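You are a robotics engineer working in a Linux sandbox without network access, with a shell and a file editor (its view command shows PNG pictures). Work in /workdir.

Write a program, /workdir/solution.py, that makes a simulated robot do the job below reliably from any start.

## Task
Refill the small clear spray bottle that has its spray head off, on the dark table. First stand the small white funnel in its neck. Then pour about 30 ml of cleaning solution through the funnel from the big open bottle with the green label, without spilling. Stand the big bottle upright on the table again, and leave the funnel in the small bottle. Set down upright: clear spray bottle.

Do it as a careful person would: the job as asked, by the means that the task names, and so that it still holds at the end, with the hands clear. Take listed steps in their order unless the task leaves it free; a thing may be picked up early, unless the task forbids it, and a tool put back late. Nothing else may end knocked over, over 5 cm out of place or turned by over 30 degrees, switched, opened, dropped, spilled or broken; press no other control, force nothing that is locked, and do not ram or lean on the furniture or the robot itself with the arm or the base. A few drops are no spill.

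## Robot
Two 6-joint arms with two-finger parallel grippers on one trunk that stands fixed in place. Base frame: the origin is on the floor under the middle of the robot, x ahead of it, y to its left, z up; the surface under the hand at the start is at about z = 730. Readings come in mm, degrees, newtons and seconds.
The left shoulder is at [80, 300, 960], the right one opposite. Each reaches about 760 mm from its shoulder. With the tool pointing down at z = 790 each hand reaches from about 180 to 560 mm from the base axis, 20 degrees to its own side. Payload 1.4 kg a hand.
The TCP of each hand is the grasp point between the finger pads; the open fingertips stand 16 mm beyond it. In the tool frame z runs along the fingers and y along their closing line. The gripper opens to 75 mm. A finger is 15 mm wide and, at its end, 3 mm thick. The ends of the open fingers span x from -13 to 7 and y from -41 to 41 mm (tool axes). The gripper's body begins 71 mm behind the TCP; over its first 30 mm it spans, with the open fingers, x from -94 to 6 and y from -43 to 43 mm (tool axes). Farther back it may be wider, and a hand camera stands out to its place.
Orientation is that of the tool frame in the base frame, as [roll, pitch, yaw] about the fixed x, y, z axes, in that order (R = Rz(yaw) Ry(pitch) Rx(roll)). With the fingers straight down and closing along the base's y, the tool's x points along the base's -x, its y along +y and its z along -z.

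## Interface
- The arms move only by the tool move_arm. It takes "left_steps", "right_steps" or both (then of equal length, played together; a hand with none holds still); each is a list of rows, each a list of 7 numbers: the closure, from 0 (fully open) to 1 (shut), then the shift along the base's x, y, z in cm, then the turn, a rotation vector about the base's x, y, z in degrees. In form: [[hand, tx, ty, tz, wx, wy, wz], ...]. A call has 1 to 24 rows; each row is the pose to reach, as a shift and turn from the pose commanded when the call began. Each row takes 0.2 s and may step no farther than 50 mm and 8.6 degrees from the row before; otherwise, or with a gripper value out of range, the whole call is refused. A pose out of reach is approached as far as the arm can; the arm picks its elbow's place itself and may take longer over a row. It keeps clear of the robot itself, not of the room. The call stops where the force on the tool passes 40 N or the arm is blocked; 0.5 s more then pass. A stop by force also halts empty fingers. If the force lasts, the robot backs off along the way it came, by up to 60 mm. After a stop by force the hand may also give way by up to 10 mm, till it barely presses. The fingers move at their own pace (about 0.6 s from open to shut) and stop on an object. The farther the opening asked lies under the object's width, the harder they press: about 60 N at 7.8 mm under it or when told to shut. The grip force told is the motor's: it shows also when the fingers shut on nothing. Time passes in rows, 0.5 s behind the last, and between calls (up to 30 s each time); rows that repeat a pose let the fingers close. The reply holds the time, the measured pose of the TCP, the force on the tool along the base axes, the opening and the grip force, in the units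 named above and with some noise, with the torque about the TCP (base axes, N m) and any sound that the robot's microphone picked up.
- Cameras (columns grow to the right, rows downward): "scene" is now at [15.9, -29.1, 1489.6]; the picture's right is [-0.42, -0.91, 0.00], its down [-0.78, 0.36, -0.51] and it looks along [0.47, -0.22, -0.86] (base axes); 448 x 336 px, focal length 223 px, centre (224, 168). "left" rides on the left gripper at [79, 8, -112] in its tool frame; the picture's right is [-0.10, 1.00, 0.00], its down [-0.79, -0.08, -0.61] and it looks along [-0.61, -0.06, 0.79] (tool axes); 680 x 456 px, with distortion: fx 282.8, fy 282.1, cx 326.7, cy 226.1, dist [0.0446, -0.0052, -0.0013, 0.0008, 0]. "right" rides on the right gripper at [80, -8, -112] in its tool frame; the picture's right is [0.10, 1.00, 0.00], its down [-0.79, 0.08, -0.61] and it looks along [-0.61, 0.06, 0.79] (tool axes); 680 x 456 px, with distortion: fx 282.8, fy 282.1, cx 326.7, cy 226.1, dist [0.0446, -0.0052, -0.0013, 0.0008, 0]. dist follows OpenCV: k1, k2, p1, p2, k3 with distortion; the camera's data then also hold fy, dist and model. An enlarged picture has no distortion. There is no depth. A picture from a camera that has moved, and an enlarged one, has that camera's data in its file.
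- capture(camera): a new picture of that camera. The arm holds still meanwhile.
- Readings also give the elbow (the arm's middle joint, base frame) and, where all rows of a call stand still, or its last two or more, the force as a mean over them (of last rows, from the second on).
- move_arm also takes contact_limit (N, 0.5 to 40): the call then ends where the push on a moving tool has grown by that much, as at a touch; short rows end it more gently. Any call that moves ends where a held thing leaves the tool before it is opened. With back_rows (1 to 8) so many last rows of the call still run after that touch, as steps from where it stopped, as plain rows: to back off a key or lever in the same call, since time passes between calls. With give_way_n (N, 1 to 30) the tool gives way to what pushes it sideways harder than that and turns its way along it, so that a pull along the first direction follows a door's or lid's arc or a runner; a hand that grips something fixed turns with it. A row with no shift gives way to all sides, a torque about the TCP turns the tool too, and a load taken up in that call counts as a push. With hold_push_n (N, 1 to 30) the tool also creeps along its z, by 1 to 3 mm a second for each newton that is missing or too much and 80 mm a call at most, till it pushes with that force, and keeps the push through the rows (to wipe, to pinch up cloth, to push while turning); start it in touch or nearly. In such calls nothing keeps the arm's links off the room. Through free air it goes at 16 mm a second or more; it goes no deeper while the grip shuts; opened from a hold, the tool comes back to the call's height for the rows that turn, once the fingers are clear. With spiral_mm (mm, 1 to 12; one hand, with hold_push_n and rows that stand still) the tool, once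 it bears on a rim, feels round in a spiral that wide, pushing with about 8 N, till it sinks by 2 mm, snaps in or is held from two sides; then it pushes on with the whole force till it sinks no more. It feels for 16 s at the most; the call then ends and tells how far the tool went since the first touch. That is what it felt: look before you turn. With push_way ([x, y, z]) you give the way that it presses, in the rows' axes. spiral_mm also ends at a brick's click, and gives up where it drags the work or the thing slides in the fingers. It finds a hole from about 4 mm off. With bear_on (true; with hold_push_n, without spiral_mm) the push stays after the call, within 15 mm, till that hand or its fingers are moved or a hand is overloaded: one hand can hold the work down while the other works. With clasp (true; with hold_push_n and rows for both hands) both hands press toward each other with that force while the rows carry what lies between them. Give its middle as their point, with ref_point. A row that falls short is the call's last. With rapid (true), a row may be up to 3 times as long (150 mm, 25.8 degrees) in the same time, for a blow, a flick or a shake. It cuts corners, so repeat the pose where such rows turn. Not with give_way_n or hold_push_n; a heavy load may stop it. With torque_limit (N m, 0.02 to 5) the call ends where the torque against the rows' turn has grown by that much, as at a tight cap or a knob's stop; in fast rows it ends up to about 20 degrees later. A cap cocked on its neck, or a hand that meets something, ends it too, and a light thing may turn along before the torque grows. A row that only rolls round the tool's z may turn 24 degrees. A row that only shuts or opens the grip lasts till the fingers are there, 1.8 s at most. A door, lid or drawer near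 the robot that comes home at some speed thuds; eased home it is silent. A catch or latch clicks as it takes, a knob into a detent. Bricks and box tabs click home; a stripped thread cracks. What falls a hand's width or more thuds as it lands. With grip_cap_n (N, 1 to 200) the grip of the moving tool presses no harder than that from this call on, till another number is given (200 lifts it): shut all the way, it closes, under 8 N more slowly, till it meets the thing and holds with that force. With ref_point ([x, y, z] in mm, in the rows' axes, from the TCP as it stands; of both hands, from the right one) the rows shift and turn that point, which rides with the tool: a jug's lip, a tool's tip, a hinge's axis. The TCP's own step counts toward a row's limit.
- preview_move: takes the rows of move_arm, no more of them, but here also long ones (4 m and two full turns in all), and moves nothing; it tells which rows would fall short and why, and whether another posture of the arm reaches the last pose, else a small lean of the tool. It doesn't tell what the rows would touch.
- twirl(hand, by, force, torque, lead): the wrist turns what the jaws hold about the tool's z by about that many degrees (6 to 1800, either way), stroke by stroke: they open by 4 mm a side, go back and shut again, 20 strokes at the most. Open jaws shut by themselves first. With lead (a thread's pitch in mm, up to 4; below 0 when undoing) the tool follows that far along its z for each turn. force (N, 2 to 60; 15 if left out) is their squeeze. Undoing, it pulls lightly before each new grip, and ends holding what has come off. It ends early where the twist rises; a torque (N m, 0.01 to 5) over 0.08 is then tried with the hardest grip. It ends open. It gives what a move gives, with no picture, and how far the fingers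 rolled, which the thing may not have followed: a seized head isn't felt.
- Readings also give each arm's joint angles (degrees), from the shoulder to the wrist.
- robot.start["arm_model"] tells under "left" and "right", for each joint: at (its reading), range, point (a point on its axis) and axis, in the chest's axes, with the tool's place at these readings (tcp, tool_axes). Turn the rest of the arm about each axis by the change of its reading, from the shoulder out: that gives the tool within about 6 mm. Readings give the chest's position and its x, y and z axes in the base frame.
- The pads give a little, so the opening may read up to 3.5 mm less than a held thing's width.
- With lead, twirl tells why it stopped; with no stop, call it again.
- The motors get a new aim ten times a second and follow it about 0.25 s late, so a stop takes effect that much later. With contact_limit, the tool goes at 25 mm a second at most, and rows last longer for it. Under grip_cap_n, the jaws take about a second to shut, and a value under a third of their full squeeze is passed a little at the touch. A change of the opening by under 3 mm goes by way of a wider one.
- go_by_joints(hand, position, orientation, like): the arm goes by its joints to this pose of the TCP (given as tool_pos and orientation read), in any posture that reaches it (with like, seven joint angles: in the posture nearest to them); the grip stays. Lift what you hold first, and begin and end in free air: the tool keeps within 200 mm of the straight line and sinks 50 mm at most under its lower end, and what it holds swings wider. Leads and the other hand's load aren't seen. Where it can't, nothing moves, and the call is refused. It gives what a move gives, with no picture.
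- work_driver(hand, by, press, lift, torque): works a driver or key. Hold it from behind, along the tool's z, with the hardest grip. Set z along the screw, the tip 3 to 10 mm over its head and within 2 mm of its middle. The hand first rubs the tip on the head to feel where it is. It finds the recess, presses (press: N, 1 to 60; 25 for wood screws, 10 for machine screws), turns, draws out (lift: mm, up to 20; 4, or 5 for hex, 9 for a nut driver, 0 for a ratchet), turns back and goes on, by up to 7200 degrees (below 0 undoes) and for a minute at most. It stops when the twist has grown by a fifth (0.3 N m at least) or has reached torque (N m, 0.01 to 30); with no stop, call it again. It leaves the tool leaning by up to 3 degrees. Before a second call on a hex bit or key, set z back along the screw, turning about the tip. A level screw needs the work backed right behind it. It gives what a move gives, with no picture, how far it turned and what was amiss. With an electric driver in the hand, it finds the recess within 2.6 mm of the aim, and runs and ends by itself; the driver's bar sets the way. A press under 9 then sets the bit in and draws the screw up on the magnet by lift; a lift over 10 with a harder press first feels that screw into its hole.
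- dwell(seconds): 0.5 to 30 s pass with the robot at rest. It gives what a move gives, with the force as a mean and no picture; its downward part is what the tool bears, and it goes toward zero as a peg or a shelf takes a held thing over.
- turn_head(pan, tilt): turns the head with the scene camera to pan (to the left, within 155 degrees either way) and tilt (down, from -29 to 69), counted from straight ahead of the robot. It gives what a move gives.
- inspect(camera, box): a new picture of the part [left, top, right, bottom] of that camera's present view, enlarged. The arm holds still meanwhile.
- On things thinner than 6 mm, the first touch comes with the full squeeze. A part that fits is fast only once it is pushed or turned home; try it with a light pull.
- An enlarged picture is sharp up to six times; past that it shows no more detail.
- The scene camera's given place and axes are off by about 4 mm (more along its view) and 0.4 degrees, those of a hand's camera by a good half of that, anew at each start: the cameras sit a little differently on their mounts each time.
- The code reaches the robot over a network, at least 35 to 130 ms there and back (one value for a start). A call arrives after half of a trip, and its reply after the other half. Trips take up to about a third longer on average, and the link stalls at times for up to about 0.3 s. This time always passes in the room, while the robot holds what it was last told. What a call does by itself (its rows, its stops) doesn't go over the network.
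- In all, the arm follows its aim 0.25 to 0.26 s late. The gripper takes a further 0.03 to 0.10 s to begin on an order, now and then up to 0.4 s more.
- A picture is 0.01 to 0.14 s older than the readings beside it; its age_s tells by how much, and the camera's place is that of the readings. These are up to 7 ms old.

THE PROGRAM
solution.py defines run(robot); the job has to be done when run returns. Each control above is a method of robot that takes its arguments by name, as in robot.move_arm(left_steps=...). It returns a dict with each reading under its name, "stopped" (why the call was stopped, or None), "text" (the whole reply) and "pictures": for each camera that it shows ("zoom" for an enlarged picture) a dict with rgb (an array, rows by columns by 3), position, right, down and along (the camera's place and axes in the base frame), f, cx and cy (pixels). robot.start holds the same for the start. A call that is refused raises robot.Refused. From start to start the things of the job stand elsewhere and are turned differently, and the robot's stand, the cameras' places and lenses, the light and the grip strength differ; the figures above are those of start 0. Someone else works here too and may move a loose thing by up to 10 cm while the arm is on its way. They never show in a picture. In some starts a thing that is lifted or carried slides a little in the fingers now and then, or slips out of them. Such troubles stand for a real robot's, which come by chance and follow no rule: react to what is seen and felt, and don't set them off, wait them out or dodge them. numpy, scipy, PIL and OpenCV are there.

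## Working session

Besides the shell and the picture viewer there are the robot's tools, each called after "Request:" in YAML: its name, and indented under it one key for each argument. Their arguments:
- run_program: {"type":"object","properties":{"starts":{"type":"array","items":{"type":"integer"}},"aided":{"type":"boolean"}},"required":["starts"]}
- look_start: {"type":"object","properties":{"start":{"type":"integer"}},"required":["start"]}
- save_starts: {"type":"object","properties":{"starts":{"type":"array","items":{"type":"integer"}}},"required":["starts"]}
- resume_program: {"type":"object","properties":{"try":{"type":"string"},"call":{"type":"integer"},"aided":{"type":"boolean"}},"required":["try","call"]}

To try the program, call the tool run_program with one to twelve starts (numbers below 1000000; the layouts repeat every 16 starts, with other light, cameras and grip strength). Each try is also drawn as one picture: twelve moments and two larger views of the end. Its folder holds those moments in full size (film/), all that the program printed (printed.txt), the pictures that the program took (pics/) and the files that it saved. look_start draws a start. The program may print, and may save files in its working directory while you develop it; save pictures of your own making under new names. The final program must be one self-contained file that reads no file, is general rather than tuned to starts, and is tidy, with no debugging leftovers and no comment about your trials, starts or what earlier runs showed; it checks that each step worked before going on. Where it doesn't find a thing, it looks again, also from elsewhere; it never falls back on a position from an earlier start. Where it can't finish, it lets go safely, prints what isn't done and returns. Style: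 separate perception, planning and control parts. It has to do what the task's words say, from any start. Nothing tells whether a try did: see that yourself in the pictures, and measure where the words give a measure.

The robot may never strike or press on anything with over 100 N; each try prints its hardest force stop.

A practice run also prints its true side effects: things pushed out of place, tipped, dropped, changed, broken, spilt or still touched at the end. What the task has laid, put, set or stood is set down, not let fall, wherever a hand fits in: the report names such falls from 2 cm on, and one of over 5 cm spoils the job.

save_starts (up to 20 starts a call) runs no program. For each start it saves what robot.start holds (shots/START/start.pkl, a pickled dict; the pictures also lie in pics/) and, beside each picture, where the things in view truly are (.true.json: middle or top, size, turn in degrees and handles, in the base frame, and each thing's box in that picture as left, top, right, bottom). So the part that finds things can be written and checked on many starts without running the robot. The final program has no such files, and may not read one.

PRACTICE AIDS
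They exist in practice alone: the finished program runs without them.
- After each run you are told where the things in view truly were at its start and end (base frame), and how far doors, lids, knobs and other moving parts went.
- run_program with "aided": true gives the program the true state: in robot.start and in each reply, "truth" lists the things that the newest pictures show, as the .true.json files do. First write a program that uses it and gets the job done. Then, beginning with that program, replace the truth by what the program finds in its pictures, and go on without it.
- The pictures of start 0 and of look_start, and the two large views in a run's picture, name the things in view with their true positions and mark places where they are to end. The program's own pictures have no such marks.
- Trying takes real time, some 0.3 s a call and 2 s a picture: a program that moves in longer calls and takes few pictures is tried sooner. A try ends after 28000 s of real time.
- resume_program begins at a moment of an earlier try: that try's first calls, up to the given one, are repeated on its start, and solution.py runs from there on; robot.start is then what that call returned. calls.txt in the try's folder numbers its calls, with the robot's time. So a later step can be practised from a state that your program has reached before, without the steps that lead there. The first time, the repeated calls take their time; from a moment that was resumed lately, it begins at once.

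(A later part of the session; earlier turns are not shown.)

```bash
cd /workdir; cat src/a_head.py src/b_fit.py
```

```text
"""Stand the funnel in the open spray bottle and pour 30 ml of solution through it.

Units are millimetres and degrees; places are in the robot's base frame.
The file has four parts: perception, planning, control and the job itself.
"""
from dataclasses import dataclass

import cv2
import numpy as np
from scipy import ndimage
from scipy.spatial.transform import Rotation

TABLE_Z = 730.0
UP = np.array([0.0, 0.0, 1.0])


def unit(v):
    v = np.asarray(v, float)
    return v / np.maximum(np.linalg.norm(v, axis=-1, keepdims=True), 1e-9)


def turn(vector):
    """Rotation matrix of a rotation vector."""
    return Rotation.from_rotvec(np.asarray(vector, float), degrees=True).as_matrix()


def turn_vector(matrix):
    return Rotation.from_matrix(matrix).as_rotvec(degrees=True)


def turn_between(a, b):
    """Rotation vector of the shortest turn that takes direction a to direction b."""
    return unit(np.cross(a, b)) * angle_between(a, b)


def angle_between(a, b):
    return float(np.degrees(np.arctan2(np.linalg.norm(np.cross(a, b)), np.dot(a, b))))


def heading(yaw):
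    return np.array([np.cos(np.radians(yaw)), np.sin(np.radians(yaw)), 0.0])


def yaw_of(v):
    return float(np.degrees(np.arctan2(v[1], v[0])))


def across(axis):
    """Two unit vectors square to an axis and to each other."""
    first = unit(np.cross(axis, np.eye(3)[np.argmin(np.abs(axis))]))
    return first, np.cross(axis, first)


@dataclass
class Pose:
    """A rigid frame: its origin and its axes (columns)."""
    p: np.ndarray
    R: np.ndarray

    def out(self, local):
        return np.asarray(local, float) @ self.R.T + self.p

    def into(self, point):
        return (np.asarray(point, float) - self.p) @ self.R

    def shifted(self, shift):
        return Pose(self.p + shift, self.R)

    def turned(self, vector, about):
        R = turn(vector)
        return Pose(about + R @ (self.p - about), R @ self.R)

    def toward(self, other, part):
        return Pose(self.p + part * (other.p - self.p), turn(part * turn_vector(other.R @ self.R.T)) @ self.R)


@dataclass
class Place:
    """Where a round thing is: the middle of its foot and the way of its axis."""
    foot: np.ndarray
    axis: np.ndarray

    def at(self, height):
        return self.foot + height * self.axis

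    def out_of(self, frame):
        return Place(frame.out(self.foot), frame.R @ self.axis)

    def into(self, frame):
        return Place(frame.into(self.foot), self.axis @ frame.R)


def standing(xy):
    return Place(np.array([xy[0], xy[1], TABLE_Z]), UP)


def tool_axes(yaw, pitch):
    """Axes of a tool that heads along yaw and points down by pitch, its fingers level."""
    return turn([0, 0, yaw]) @ turn([0, pitch - 90, 0]) @ np.diag([-1.0, 1.0, -1.0])


# ======================================================================================
# Perception
# ======================================================================================

class View:
    """An enlarged (and so undistorted) picture with its camera."""

    def __init__(self, picture):
        self.rgb = np.asarray(picture["rgb"], np.float32)
        self.size = self.rgb.shape[1::-1]
        axes = np.array([picture["right"], picture["down"], picture["along"]], float).T
        self.frame = Pose(np.array(picture["position"], float), Rotation.from_matrix(axes).as_matrix())
        self.f = float(picture["f"])
        self.centre = np.array([picture["cx"], picture["cy"]], float) - 0.5
        self.hidden = np.zeros(self.rgb.shape[:2], np.uint8)
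        self._tones = {}

    def project(self, points):
        local = self.frame.into(points)
        return self.centre + self.f * local[..., :2] / np.maximum(local[..., 2:], 1.0)

    def ray(self, pixels):
        flat = (np.asarray(pixels, float) - self.centre) / self.f
        return unit(np.concatenate([flat, np.ones_like(flat[..., :1])], -1) @ self.frame.R.T)

    def on_level(self, pixels, z):
        ray = self.ray(pixels)
        return self.frame.p + ray * ((z - self.frame.p[2]) / np.minimum(ray[..., 2:], -1e-3))

    def scale(self, point):
        """Pixels to the millimetre at a point."""
        return self.f / max(self.frame.into(point)[2], 1.0)

    def hide(self, points, margin=0.0):
        """Marks the hull of some points as covered by something else."""
        local = self.frame.into(points)
        points = points[local[:, 2] > 15]
        if len(points) > 2:
            hull = cv2.convexHull(np.clip(self.project(points), -2e4, 2e4).astype(np.int32))
            cv2.fillConvexPoly(self.hidden, hull, 1)
            width = int(2 * margin * self.scale(points.mean(0)))
            if width > 0:
                cv2.polylines(self.hidden, [hull], True, 1, width)

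    def hide_balls(self, centres, radii):
        for centre, radius in zip(centres, radii):
            way = centre - self.frame.p
            if self.frame.into(centre)[2] > radius + 15:
                self.hide(circle(centre, unit(way), radius, 16))

    def sees(self, pixels, border=2):
        inside = np.all((pixels >= border) & (pixels <= np.array(self.size) - 1 - border), -1)
        return inside & (sample(self.hidden, pixels, cv2.INTER_NEAREST) == 0)

    def tones(self, blur):
        """Log brightness and the green-to-red tint, in which the table is lowest."""
        if blur not in self._tones:
            logs = np.log(cv2.GaussianBlur(self.rgb, (0, 0), blur) + 12)
            self._tones[blur] = np.dstack([logs @ np.float32([0.25, 0.65, 0.1]), logs[..., 1] - logs[..., 0]])
        return self._tones[blur]


def sample(image, pixels, method=cv2.INTER_LINEAR):
    """Values of an image at an array of pixel places."""
    flat = np.asarray(pixels, np.float32).reshape(-1, 2)
    padded = np.pad(flat, ((0, 1024 - len(flat) % 1024), (0, 0))).reshape(-1, 1024, 2)
    values = cv2.remap(image, padded, None, method, borderMode=cv2.BORDER_REPLICATE)
    return values.reshape(-1, *image.shape[2:])[:len(flat)].reshape(np.shape(pixels)[:-1] + image.shape[2:])


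def circle(centre, axis, radius, count):
    first, second = across(axis)
    angles = np.linspace(0, 2 * np.pi, count, endpoint=False)[:, None]
    return centre + radius * (np.cos(angles) * first + np.sin(angles) * second)


def bottle_profile(radius, heel, shoulder, neck_radius, neck_foot):
    """(radius, height) along a bottle's body: round heel, straight wall, round shoulder."""
    angles = np.radians(np.linspace(0, 90, 9))
    foot = np.c_[radius - heel + heel * np.sin(angles), heel - heel * np.cos(angles)][::2]
    top = np.c_[neck_radius + (radius - neck_radius) * np.cos(angles), shoulder + (neck_foot - shoulder) * np.sin(angles)]
    return np.vstack([foot, top])


@dataclass
class Shape:
    """A round thing as convex parts, each a list of (radius, height), and rings that show."""
    name: str
    parts: list
    rings: list
    opaque: bool = False

    def __post_init__(self):
        self.parts = [np.array(part, float) for part in self.parts]
        self.radius, self.height = np.vstack(self.parts).max(0)

    def surface(self, place, profile=None, count=72):
        profile = np.vstack(self.parts) if profile is None else np.asarray(profile, float)
        spokes = circle(0, place.axis, 1, count)
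        return (place.foot + profile[:, None, :1] * spokes + profile[:, None, 1:] * place.axis).reshape(-1, 3)

    def outline(self, view, place, count=160):
        """Points of the edges that the thing shows in a view, with their outward normals there."""
        loops = []
        for profile in self.parts + [[ring] for ring in self.rings]:
            points = self.surface(place, profile)
            pixels = view.project(points)
            hull = cv2.convexHull(pixels.astype(np.float32), returnPoints=False)[:, 0]
            loops.append((points[np.r_[hull, hull[0]]], pixels[np.r_[hull, hull[0]]]))
        step = sum(np.linalg.norm(np.diff(pixels, axis=0), axis=1).sum() for _, pixels in loops) / count
        margin = 0.5 * view.scale(place.foot)
        all_points, all_normals = [], []
        for index, (points, pixels) in enumerate(loops):
            sides = np.diff(pixels, axis=0)
            run = np.r_[0, np.cumsum(np.linalg.norm(sides, axis=1))]
            marks = np.arange(0, run[-1], max(step, 1e-3))
            side = np.searchsorted(run, marks, "right") - 1
            part = ((marks - run[side]) / np.maximum(run[side + 1] - run[side], 1e-9))[:, None]
            spots = points[side] * (1 - part) + points[side + 1] * part
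            normals = unit(sides[side][:, ::-1] * [1, -1])
            keep = np.ones(len(spots), bool)
            for other, (_, border) in enumerate(loops[:len(self.parts)]):
                if other == index:
                    continue
                depth = depth_inside(border, view.project(spots))
                if index >= len(self.parts):
                    keep &= np.abs(depth) > margin
                elif self.opaque or other > index:
                    keep &= depth < -margin
                else:
                    keep &= (depth < -margin) | ((spots - place.foot) @ place.axis > self.parts[index][0, 1] + 1)
            all_points.append(spots[keep])
            all_normals.append(normals[keep])
        return np.vstack(all_points), np.vstack(all_normals)


def depth_inside(border, pixels):
    """How far pixels lie inside a closed convex border (below zero outside)."""
    normals = unit(np.diff(border, axis=0)[:, ::-1] * [1, -1])
    return np.min(np.sum(border[:-1] * normals, 1) - pixels @ normals.T, axis=1)


FUNNEL = Shape("funnel", [[(5.2, 0), (5.5, 24)], [(5.5, 24), (26, 54), (26, 60)]], [(26, 60)], opaque=True)
SMALL = Shape("spray bottle", [bottle_profile(19, 3, 68, 8.7, 79.3), [(8.7, 81), (8.7, 94)]], [(18, 1.5)])
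BIG = Shape("solution bottle", [bottle_profile(32, 4, 119, 10.5, 139.5), [(10.5, 142), (10.5, 155.5)]], [])
CAPPED = Shape("capped bottle", [bottle_profile(16, 3, 69, 8.5, 78), [(10.5, 80), (10.5, 93), (5.5, 113)]], [(15, 1.5)])


class Fingertips:
    """The outer edges of both fingers as the hand's own camera sees them, to be fitted like a shape."""

    name, height = "fingertips", 0.0
    EDGE = [(1.7, 16.0), (2.7, 14.6), (3.5, 11.8), (5.0, 3.2), (7.4, -10.0)]

    def __init__(self, tool, opening):
        edge = np.array(self.EDGE)
        marks = np.interp(np.arange(30), [0, 4, 8, 18, 29], np.arange(5))
        y, z = (np.interp(marks, np.arange(5), column) for column in edge.T)
        self.points = np.vstack([tool.out(np.c_[np.full(30, 5.0), side * (opening / 2 + y), z]) for side in (-1, 1)])
        self.place = Place(self.points.mean(0), UP)

    def outline(self, view, place, count=None):
        points = self.points + place.foot - self.place.foot
        edges = view.project(points).reshape(2, -1, 2)
        normals = unit(np.gradient(edges, axis=1)[..., ::-1] * [1, -1])
        inward = np.sign(np.sum(normals[:, -1] * (edges[::-1, -1] - edges[:, -1]), 1))
        return points, (normals * inward[:, None, None]).reshape(-1, 2)


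def edge_strength(slope, blur):
    """How much a change of tones, per pixel outward, looks like a thing's border: 0 to 1."""
    bright, tint = -slope[..., 0] * blur, -slope[..., 1] * blur
    step = np.maximum(bright, -0.5 * bright) + 1.5 * np.clip(tint, -0.005, 0.03)
    step = np.maximum(step, 0)
    return step ** 2 / (step ** 2 + 0.045 ** 2), step


def search(view, shape, guess, reach, distances=(1.0,)):
    """Slides a thing's outline over a view, up to reach from a guess. Returns the best place."""
    middle = guess.at(shape.height / 2)
    shrink = min(1.0, 1.1 / view.scale(middle))
    tones = cv2.resize(view.tones(0.8 / shrink), None, fx=shrink, fy=shrink, interpolation=cv2.INTER_AREA)
    slopes = np.stack(np.gradient(tones, axis=(1, 0)), -1)
    free = cv2.resize(view.hidden, tones.shape[1::-1], interpolation=cv2.INTER_NEAREST) == 0
    ways = [heading(yaw)[:2] for yaw in range(0, 360, 20)]
    span = int(reach * view.scale(middle) * shrink) + 1
    neutral = 0.3
    maps = [np.pad(np.where(free, cv2.dilate(edge_strength(slopes @ way.astype(np.float32), 1.0)[0], np.ones((2, 2))), neutral),
                   2 * span, constant_values=neutral) for way in ways]
    best = (-1.0, guess)
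    for distance in distances:
        place = Place(guess.foot + (distance - 1) * (middle - view.frame.p), guess.axis)
        points, normals = shape.outline(view, place, 110)
        pixels = np.round((view.project(points) + 0.5) * shrink).astype(int) + span
        total = np.zeros((2 * span + 1, 2 * span + 1), np.float32)
        for (u, v), way in zip(pixels, np.argmax(normals @ np.transpose(ways), 1)):
            window = maps[way][max(v, 0):v + 2 * span + 1, max(u, 0):u + 2 * span + 1]
            total += window if window.shape == total.shape and min(u, v) >= 0 else neutral
        v, u = np.unravel_index(np.argmax(total), total.shape)
        if total[v, u] / len(points) > best[0]:
            shift = np.array([u - span, v - span, 0]) / shrink / view.scale(place.at(shape.height / 2))
            best = (total[v, u] / len(points), Place(place.foot + view.frame.R @ shift, guess.axis))
    return best[1]


@dataclass
class Sighting:
    """A fitted place, the share of the outline in sight and the share of that found as edges."""
    place: Place
    seen: float
    match: float


def fit(view, shape, start, prior, shift_sd, tilt_sd, loose=2.5):
    """Moves a thing's outline from start onto the edges of a view, held weakly to a prior place."""
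    place = start
    stiffness = 1 / np.r_[np.broadcast_to(shift_sd, 3), np.radians([tilt_sd] * 3)] ** 2
    scale = view.scale(start.at(shape.height / 2))
    seen = match = 0.0
    for width in np.r_[np.geomspace(max(loose * scale, 1.5), 1.0, 9), 0.8, 0.8]:
        points, normals = shape.outline(view, place)
        pixels = view.project(points)
        keep = view.sees(pixels)
        seen = keep.mean()
        if keep.sum() < 15:
            return Sighting(place, seen, 0.0)
        points, normals, pixels = points[keep], normals[keep], pixels[keep]
        offsets, strength = edges_along(view, pixels, normals, width)
        likely = strength * np.exp(-0.5 * (offsets / width) ** 2)
        chosen = np.argmax(likely, 1)[:, None]
        miss = np.take_along_axis(offsets, chosen, 1)[:, 0]
        weight = np.take_along_axis(likely, chosen, 1)[:, 0]
        match = float(np.mean(np.max(np.minimum(2 * strength, 1) * (np.abs(offsets) < max(1.0, 0.35 * scale)), 1)))
        local = view.frame.into(points)
        pull = np.c_[normals, -np.sum(normals * local[:, :2], 1) / local[:, 2]] * (view.f / local[:, 2:])
        pull = pull @ view.frame.R.T
        middle = place.at(shape.height / 2)
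        jacobian = np.c_[pull, np.cross(points - middle, pull)]
        weight = weight / (1.5 * width) ** 2
        back = np.r_[prior.at(shape.height / 2) - middle, np.cross(place.axis, prior.axis)]
        step = np.linalg.solve((jacobian.T * weight) @ jacobian + np.diag(stiffness),
                               jacobian.T @ (weight * miss) + stiffness * back)
        axis = turn(np.degrees(step[3:])) @ place.axis
        place = Place(middle + step[:3] - axis * shape.height / 2, axis)
    return Sighting(place, float(seen), match)


def edges_along(view, pixels, normals, width):
    """Edges on lines through pixels along normals: their offsets and strengths (0 between edges)."""
    blur = 0.8 if width < 3 else 1.6
    steps = np.arange(-np.ceil(2.5 * width) - 2, np.ceil(2.5 * width) + 3)
    sideways = normals[:, ::-1] * [1, -1]
    lines = pixels[:, None] + steps[:, None] * normals[:, None]
    tones = sum(sample(view.tones(blur), lines + side * sideways[:, None]) for side in (-1.5, 0, 1.5)) / 3
    strength, step = edge_strength(np.gradient(tones, axis=1), blur + 0.4)
    before, here, after = step[:, :-2], step[:, 1:-1], step[:, 2:]
    peak = (here >= before) & (here > after) & view.sees(lines[:, 1:-1], 0)
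    offsets = steps[1:-1] + np.clip(0.5 * (before - after) / np.minimum(before - 2 * here + after, -1e-9), -0.5, 0.5)
    return offsets, strength[:, 1:-1] * peak
```

```bash
cd /workdir; cat src/d_kin.py src/f_ctl.py
```

```text
# ======================================================================================
# Planning
# ======================================================================================

JOINTS = [0, 1, 3, 4, 5, 6]
FULL_OPENING = 75.0
BEAM = (np.array([-75.0, -415.0, 820.0]), np.array([157.0, 415.0, 892.0]))
MAST = np.array([[-35.0, 0.0, z, 45.0] for z in range(900, 1500, 60)])

# A finger from its tip to its root: z, lowest x and thickness in the tool frame.
FINGER = np.array([[16, -7, 3], [4, -14, 5], [-10, -28, 8], [-24, -44, 13], [-40, -66, 19], [-54, -97, 24], [-70, -97, 24]], float)
FINGER_EDGE = 6.0


def hand_balls(opening):
    """Balls (x, y, z, radius) that cover the hand in the tool frame, the fingers first."""
    balls = []
    for z, low, thickness in (FINGER[1:] + FINGER[:-1]) / 2:
        radius = max(thickness / 2, 4) + 1.5
        for x in np.linspace(low + radius, FINGER_EDGE - radius, int((FINGER_EDGE - low) / radius / 1.8) + 1):
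            balls += [(x, side * (opening + thickness) / 2, z, radius) for side in (-1, 1)]
    balls += [(x, y, -82, 16) for x in (-83, -58, -33, -8) for y in (-30, 0, 30)]
    balls += [(-44, 0, -112, 31), (-44, 0, -140, 31), (-44, 0, -165, 36), (86, 0, -120, 26)]
    balls += [(x, 0, -120, 12) for x in (0, 20, 40, 60)]
    return np.array(balls, float)


def finger_hulls(opening):
    """Convex pieces of the fingers and of the gripper's front, in the tool frame."""
    hulls = [np.array([[x, y, z] for x in (-97, 6) for y in (-62, 62) for z in (-66, -92)], float)]
    for side in (-1, 1):
        for pair in zip(FINGER, FINGER[1:]):
            hulls.append(np.array([[x, side * (opening / 2 + y), z]
                                   for z, low, thickness in pair for x in (low, FINGER_EDGE) for y in (0, thickness)]))
    return hulls


def thing_balls(shape, place):
    """Balls that cover a round thing."""
    balls = []
    for part in shape.parts:
        low, high = part[0, 1], part[-1, 1]
        for height in np.linspace(low + 4, high - 4, int((high - low) / 18) + 2):
            radius = np.interp(height, part[:, 1], part[:, 0])
            ring = shape.surface(place, [(radius - 5, height)], 8) if radius > 11 else [place.at(height)]
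            balls += [(*point, 6 if radius > 11 else radius) for point in ring]
    return np.array(balls)


class Arm:
    """Kinematics of one arm; every method takes many postures at once."""

    def __init__(self, start, side):
        model = start["arm_model"][side]
        chest = Pose(np.array(start["chest position"], float), np.array(start["chest axes"], float).T)
        self.zero = np.array(model["at"], float)[JOINTS]
        self.limits = np.array(model["range"], float)[JOINTS]
        self.pivots = chest.out(model["point"])[JOINTS]
        self.axes = unit(np.array(model["axis"], float)[JOINTS] @ chest.R.T)
        self.tool = Pose(chest.out(model["tcp"]), Rotation.from_matrix(chest.R @ np.array(model["tool_axes"]).T).as_matrix())
        self.base = self.pivots[0]

    def chain(self, joints):
        """The tool's origins and axes, and each joint's pivot and axis."""
        joints = np.atleast_2d(joints)
        R, shift = np.tile(np.eye(3), (len(joints), 1, 1)), np.zeros((len(joints), 3))
        pivots, axes = [], []
        for pivot, axis, angle in zip(self.pivots, self.axes, (joints - self.zero).T):
            pivots.append(R @ pivot + shift)
            axes.append(R @ axis)
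            R = R @ turn(angle[:, None] * axis)
            shift = pivots[-1] - R @ pivot
        return R @ self.tool.p + shift, R @ self.tool.R, np.stack(pivots, 1), np.stack(axes, 1)

    def poses(self, joints):
        return [Pose(p, R) for p, R in zip(*self.chain(joints)[:2])]

    def solve(self, poses, seed=None):
        """Joint angles for poses, and whether each pose is reached."""
        want_p, want_R = np.array([pose.p for pose in poses]), np.array([pose.R for pose in poses])
        joints = np.tile([0.0, 20.0, 100.0, 20.0, 90.0, 0.0] if seed is None else seed, (len(poses), 1))
        if seed is None:
            way = want_p + want_R @ [-44, 0, -165] - self.base
            joints[:, 0] = np.degrees(np.arctan2(way[:, 1], way[:, 0])) * self.axes[0, 2]
        miss = np.full(len(poses), np.inf)
        for _ in range(30):
            busy = miss > 0.01
            if not busy.any():
                break
            p, R, pivots, axes = self.chain(joints[busy])
            error = np.c_[want_p[busy] - p, 200 * np.radians(turn_vector(want_R[busy] @ R.transpose(0, 2, 1)))]
            miss[busy] = np.linalg.norm(error, axis=1)
            slopes = np.concatenate([np.cross(axes, p[:, None] - pivots), 200 * axes], 2)
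            step = np.degrees(np.linalg.solve(slopes @ slopes.transpose(0, 2, 1) + 25 * np.eye(6), slopes @ error[..., None])[..., 0])
            step /= np.maximum(np.abs(step).max(1, keepdims=True) / 25, 1)
            joints[busy] = np.clip(joints[busy] + step, *self.limits.T)
        return joints, miss < 0.5

    def leeway(self, joints):
        """Degrees left to the nearest joint limit, stretched elbow or straight wrist."""
        limits = self.limits + [[0, 0], [0, 0], [22, 0], [0, 0], [15, -15], [0, 0]]
        return np.minimum(joints - limits[:, 0], limits[:, 1] - joints).min(-1)

    def balls(self, joints, tool_balls):
        """Centres and radii of balls that cover the hand, what it holds and the arm's links."""
        p, R, pivots, axes = self.chain(joints)
        wrist = p + R @ [-44, 0, -165]
        outward = unit(np.cross(axes[:, 3], pivots[:, 3] - wrist))
        outward *= np.sign(np.sum(outward * (pivots[:, 4] - wrist), 1))[:, None]
        links = [wrist + 35 * outward, wrist + 65 * outward]
        links += [pivots[:, 3] + part * (pivots[:, 2] - pivots[:, 3]) for part in np.linspace(0, 1, 6)]
        links += [pivots[:, 2] + part * (pivots[:, 1] - pivots[:, 2]) for part in (0.2, 0.4, 0.6)]
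        centres = np.concatenate([p[:, None] + tool_balls[:, :3] @ R.transpose(0, 2, 1), np.stack(links, 1)], 1)
        return centres, np.r_[tool_balls[:, 3], 38, 38, 40, 38, 38, 38, 42, 48, 42, 36, 36]


def post(shape, place):
    """An upright cylinder (x, y, radius, top) round a thing."""
    ends = np.array([place.foot, place.at(shape.height)])
    lean = np.linalg.norm(ends[1, :2] - ends[0, :2])
    return np.r_[ends.mean(0)[:2], shape.radius + lean / 2, ends[:, 2].max() + shape.radius * lean / shape.height]


@dataclass
class Obstacles:
    """What an arm keeps clear of: upright cylinders, walls (normal, offset) and balls."""
    posts: np.ndarray
    walls: np.ndarray
    balls: np.ndarray

    def gap_to_things(self, centres, radii):
        if not len(self.posts):
            return np.full(centres.shape[:-1], 999.0)
        side = np.linalg.norm(centres[..., None, :2] - self.posts[:, :2], axis=-1) - self.posts[:, 2]
        over = centres[..., None, 2] - self.posts[:, 3]
        return (np.hypot(np.maximum(side, 0), np.maximum(over, 0)) + np.minimum(np.maximum(side, over), 0)).min(-1) - radii

    def gap_to_room(self, centres, radii):
        """To the walls, the robot's beam and mast, and the other arm."""
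        gap = np.linalg.norm(np.maximum(np.maximum(BEAM[0] - centres, centres - BEAM[1]), 0), axis=-1)
        for x, y, offset in self.walls:
            gap = np.minimum(gap, offset - centres[..., :2] @ [x, y])
        squares = np.sum(centres ** 2, -1)[..., None] - 2 * centres @ self.balls[:, :3].T + np.sum(self.balls[:, :3] ** 2, 1)
        return np.minimum(gap, (np.sqrt(np.maximum(squares, 0)) - self.balls[:, 3]).min(-1)) - radii

    def gap(self, arm, joints, tool_balls, held_balls=None):
        """The least clearance in each posture; only the held thing may meet the table."""
        every = tool_balls if held_balls is None else np.vstack([held_balls, tool_balls])
        centres, radii = arm.balls(joints, every)
        table = (centres[..., 2] - TABLE_Z - radii)[:, len(every) - len(tool_balls):]
        return np.minimum(np.minimum(self.gap_to_things(centres, radii), self.gap_to_room(centres, radii)).min(1), table.min(1))


def straight(arm, poses, seed=None, step=15.0):
    """Joint angles along straight lines through poses, or None where the arm can't follow them."""
    dense = [poses[0]]
    for first, second in zip(poses, poses[1:]):
        length = max(np.linalg.norm(second.p - first.p), 3 * np.linalg.norm(turn_vector(second.R @ first.R.T)))
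        dense += [first.toward(second, part) for part in np.linspace(0, 1, int(length / step) + 2)[1:]]
    joints, reached = arm.solve(dense, seed)
    return joints if reached.all() and np.abs(np.diff(joints, axis=0)).max() < 25 else None


def joint_line(first, second):
    return np.linspace(first, second, int(np.abs(second - first).max() / 2.5) + 2)


# ======================================================================================
# Control
# ======================================================================================

class Trouble(Exception):
    """A step didn't work out."""


# How far each joint's command has to lead before friction lets the joint move.
DEAD_BAND = np.array([0.27, 0.62, 0.45, 0.47, 0.35, 0.28])


class Camera:
    """Takes enlarged pictures of a place; frame() tells where the camera is."""

    def __init__(self, rig, name):
        picture = rig.robot.start["pictures"][name]
        self.rig, self.name, self.lens = rig, name, View(picture)
        self.bend = picture.get("dist", [0.0])[0]

    def frame(self):
        return self.lens.frame

    def pixels(self, points):
        local = self.frame().into(points)
        flat = local[:, :2] / np.maximum(local[:, 2:], 1.0)
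        return self.lens.centre + self.lens.f * flat * (1 + self.bend * np.minimum(np.sum(flat ** 2, 1, keepdims=True), 3))

    def zoom(self, points=None, margin=0.0):
        """A picture of some points and a margin round them, or of the whole view."""
        size = np.array(self.lens.size, float)
        middle, half = size / 2, size / 2
        if points is not None:
            pixels = self.pixels(points)
            low, high = np.clip(pixels.min(0), 0, size), np.clip(pixels.max(0), 0, size)
            margin *= self.lens.f / max(self.frame().into(points.mean(0))[2], 60)
            half = size * np.clip(((high - low + 2 * margin) / size).max(), 1 / 6, 1) / 2
            middle = np.clip((low + high) / 2, half, size - half)
        box = [int(round(edge)) for edge in (*(middle - half), *(middle + half))]
        view = self.placed(View(self.rig.robot.inspect(camera=self.name, box=box)["pictures"]["zoom"]))
        self.rig.mask(view, self.name)
        return view

    def placed(self, view):
        self.lens.frame = view.frame
        return view


class HandCamera(Camera):
    def __init__(self, rig, hand):
        super().__init__(rig, hand.side)
        self.hand = hand
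        self.mount = Pose(hand.pose.into(self.lens.frame.p), hand.pose.R.T @ self.lens.frame.R)

    def frame(self):
        return Pose(self.hand.pose.out(self.mount.p), self.hand.pose.R @ self.mount.R)

    def placed(self, view):
        view.frame = self.frame()
        return view

    def calibrate(self):
        """Corrects the camera's place on the hand by where it sees the fingertips."""
        tips = Fingertips(self.hand.pose, self.hand.opening)
        view = self.zoom(tips.points, 12)
        view.hidden[:] = 0
        sighting = fit(view, tips, search(view, tips, tips.place, 7), tips.place, 2.0, 0.001, loose=1.5)
        if sighting.match > 0.6:
            self.mount = self.mount.shifted((tips.place.foot - sighting.place.foot) @ self.hand.pose.R)
        return sighting.match > 0.6


class Hand:
    """One arm and its gripper. Commands lead each joint by its friction and its sag."""

    def __init__(self, rig, side):
        self.rig, self.side = rig, side
        self.arm = Arm(rig.robot.start, side)
        self.read(rig.robot.start)
        self.aim, self.aim_joints = self.pose, self.joints
        self.sag = np.zeros(6)
        self.closure = 0.0
        self.held = None
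        self.camera = HandCamera(rig, self)

    def read(self, reply):
        self.pose = Pose(np.array(reply[f"{self.side}_tool_pos"], float),
                         Rotation.from_euler("xyz", reply[f"{self.side}_orientation"], degrees=True).as_matrix())
        rounded = np.array(reply[f"{self.side}_joint angles"], float)[JOINTS]
        self.joints = self.arm.solve([self.pose], rounded)[0][0]
        self.opening = float(reply[f"{self.side}_opening"])
        self.grip_force = float(reply[f"{self.side}_grip_force"])
        self.force = np.array(reply[f"{self.side}_wrist_force"], float)

    def send(self, poses, closures=None, **options):
        """Plays one row for each pose. Returns why the call stopped, or None."""
        closures = [self.closure] * len(poses) if closures is None else closures
        rows = [[float(value) for value in (closure, *(pose.p - self.aim.p) / 10, *turn_vector(pose.R @ self.aim.R.T))]
                for pose, closure in zip(poses, closures)]
        reply = self.rig.take(self.rig.robot.move_arm(**{f"{self.side}_steps": rows}, **options))
        self.closure = closures[-1]
        stop = reply["stopped"] or ("out of reach" if "out of reach" in reply["text"] else None)
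        if stop:
            self.aim, self.aim_joints, self.sag = self.pose, self.joints, np.zeros(6)
        else:
            self.aim = poses[-1]
        return stop

    def play(self, path, learn=True):
        """One call through a few postures, each joint led by its dead band in the way it goes."""
        lead = np.clip(self.aim_joints + self.sag - self.joints, -DEAD_BAND, DEAD_BAND)
        start, anchor, commands = self.joints, self.joints, []
        for joints in path:
            moving = np.abs(joints - anchor) > 0.06
            lead = np.where(moving, np.sign(joints - anchor) * DEAD_BAND, lead)
            anchor = np.where(moving, joints, anchor)
            commands.append(np.clip(anchor + lead - self.sag, *(self.arm.limits + [0.3, -0.3]).T))
        stop = self.send(self.arm.poses(commands))
        if stop:
            raise Trouble(f"the {self.side} arm was stopped: {stop}")
        self.aim_joints = commands[-1]
        if learn:
            driven = np.abs(anchor - start) > 0.06
            self.sag += np.where(driven, np.clip(0.7 * (self.joints - anchor), -1.0, 1.0), 0)

    def follow(self, path, speed=150.0, learn=True):
        """Goes along a path of joint angles, easing in and out; speed is the hand's, in mm/s."""
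        path = np.vstack([self.joints, path])
        p, R = self.arm.chain(path)[:2]
        steps = np.maximum(np.linalg.norm(np.diff(p, axis=0), axis=1),
                           6 * np.linalg.norm(turn_vector(R[1:] @ R[:-1].transpose(0, 2, 1)), axis=1))
        run = np.r_[0, np.cumsum(np.maximum(steps, 2.5 * np.abs(np.diff(path, axis=0)).max(1)) + 1e-6)]
        rows = run[-1] / (0.2 * min(speed, 170))
        calls = int(rows / 18) + 1
        count = min(int(np.ceil(1.2 * rows / calls)) + 1, 24)
        pace = np.minimum(np.minimum(np.arange(count) + 1, count - np.arange(count) - 0.5), 3.0)
        for call in range(calls):
            marks = (call + np.cumsum(pace) / pace.sum()) * run[-1] / calls
            self.play(np.array([np.interp(marks, run, column) for column in path.T]).T, learn)

    def go(self, pose, speed=60.0, within=None, learn=True):
        """Goes straight to a pose; with within, corrects till the tool is that near to it."""
        for _ in range(4):
            path = straight(self.arm, [self.pose, pose], self.joints)
            if path is None:
                raise Trouble(f"the {self.side} arm can't reach {np.round(pose.p)}")
            self.follow(path[1:], speed, learn)
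            if within is None or np.linalg.norm(self.pose.p - pose.p) < within:
                break

    def set_opening(self, opening, rows=2, force=None):
        closures = np.linspace(self.closure, np.clip(1 - opening / FULL_OPENING, 0, 1), rows + 1)[1:]
        options = {} if force is None else {"grip_cap_n": force}
        return self.send([self.aim] * rows, list(closures), **options)

    def tool_balls(self):
        return hand_balls(self.opening)

    def held_balls(self):
        return None if self.held is None else thing_balls(*self.held)


class Rig:
    """The robot: two hands and the head's camera."""

    def __init__(self, robot):
        self.robot = robot
        self.hands = {side: Hand(self, side) for side in ("left", "right")}
        self.head = Camera(self, "scene")

    def take(self, reply):
        for hand in self.hands.values():
            hand.read(reply)
        return reply

    def other(self, hand):
        return self.hands["left" if hand.side == "right" else "right"]

    def turn_head(self, pan, tilt):
        self.take(self.robot.turn_head(pan=float(pan), tilt=float(tilt)))
        return self.head.zoom()

    def mask(self, view, camera):
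        """Marks what the robot itself hides in a view."""
        view.hide(np.array([[x, y, z] for x, y, z in np.stack(np.meshgrid(*np.transpose(BEAM)), -1).reshape(-1, 3)]))
        for hand in self.hands.values():
            margin = 1.5 if camera == hand.side else 6.0
            for hull in finger_hulls(hand.opening):
                view.hide(hand.pose.out(hull), margin)
            if camera != hand.side:
                centres, radii = hand.arm.balls(hand.joints, hand.tool_balls())
                view.hide_balls(centres[0][radii > 11.9], radii[radii > 11.9] + margin)
```

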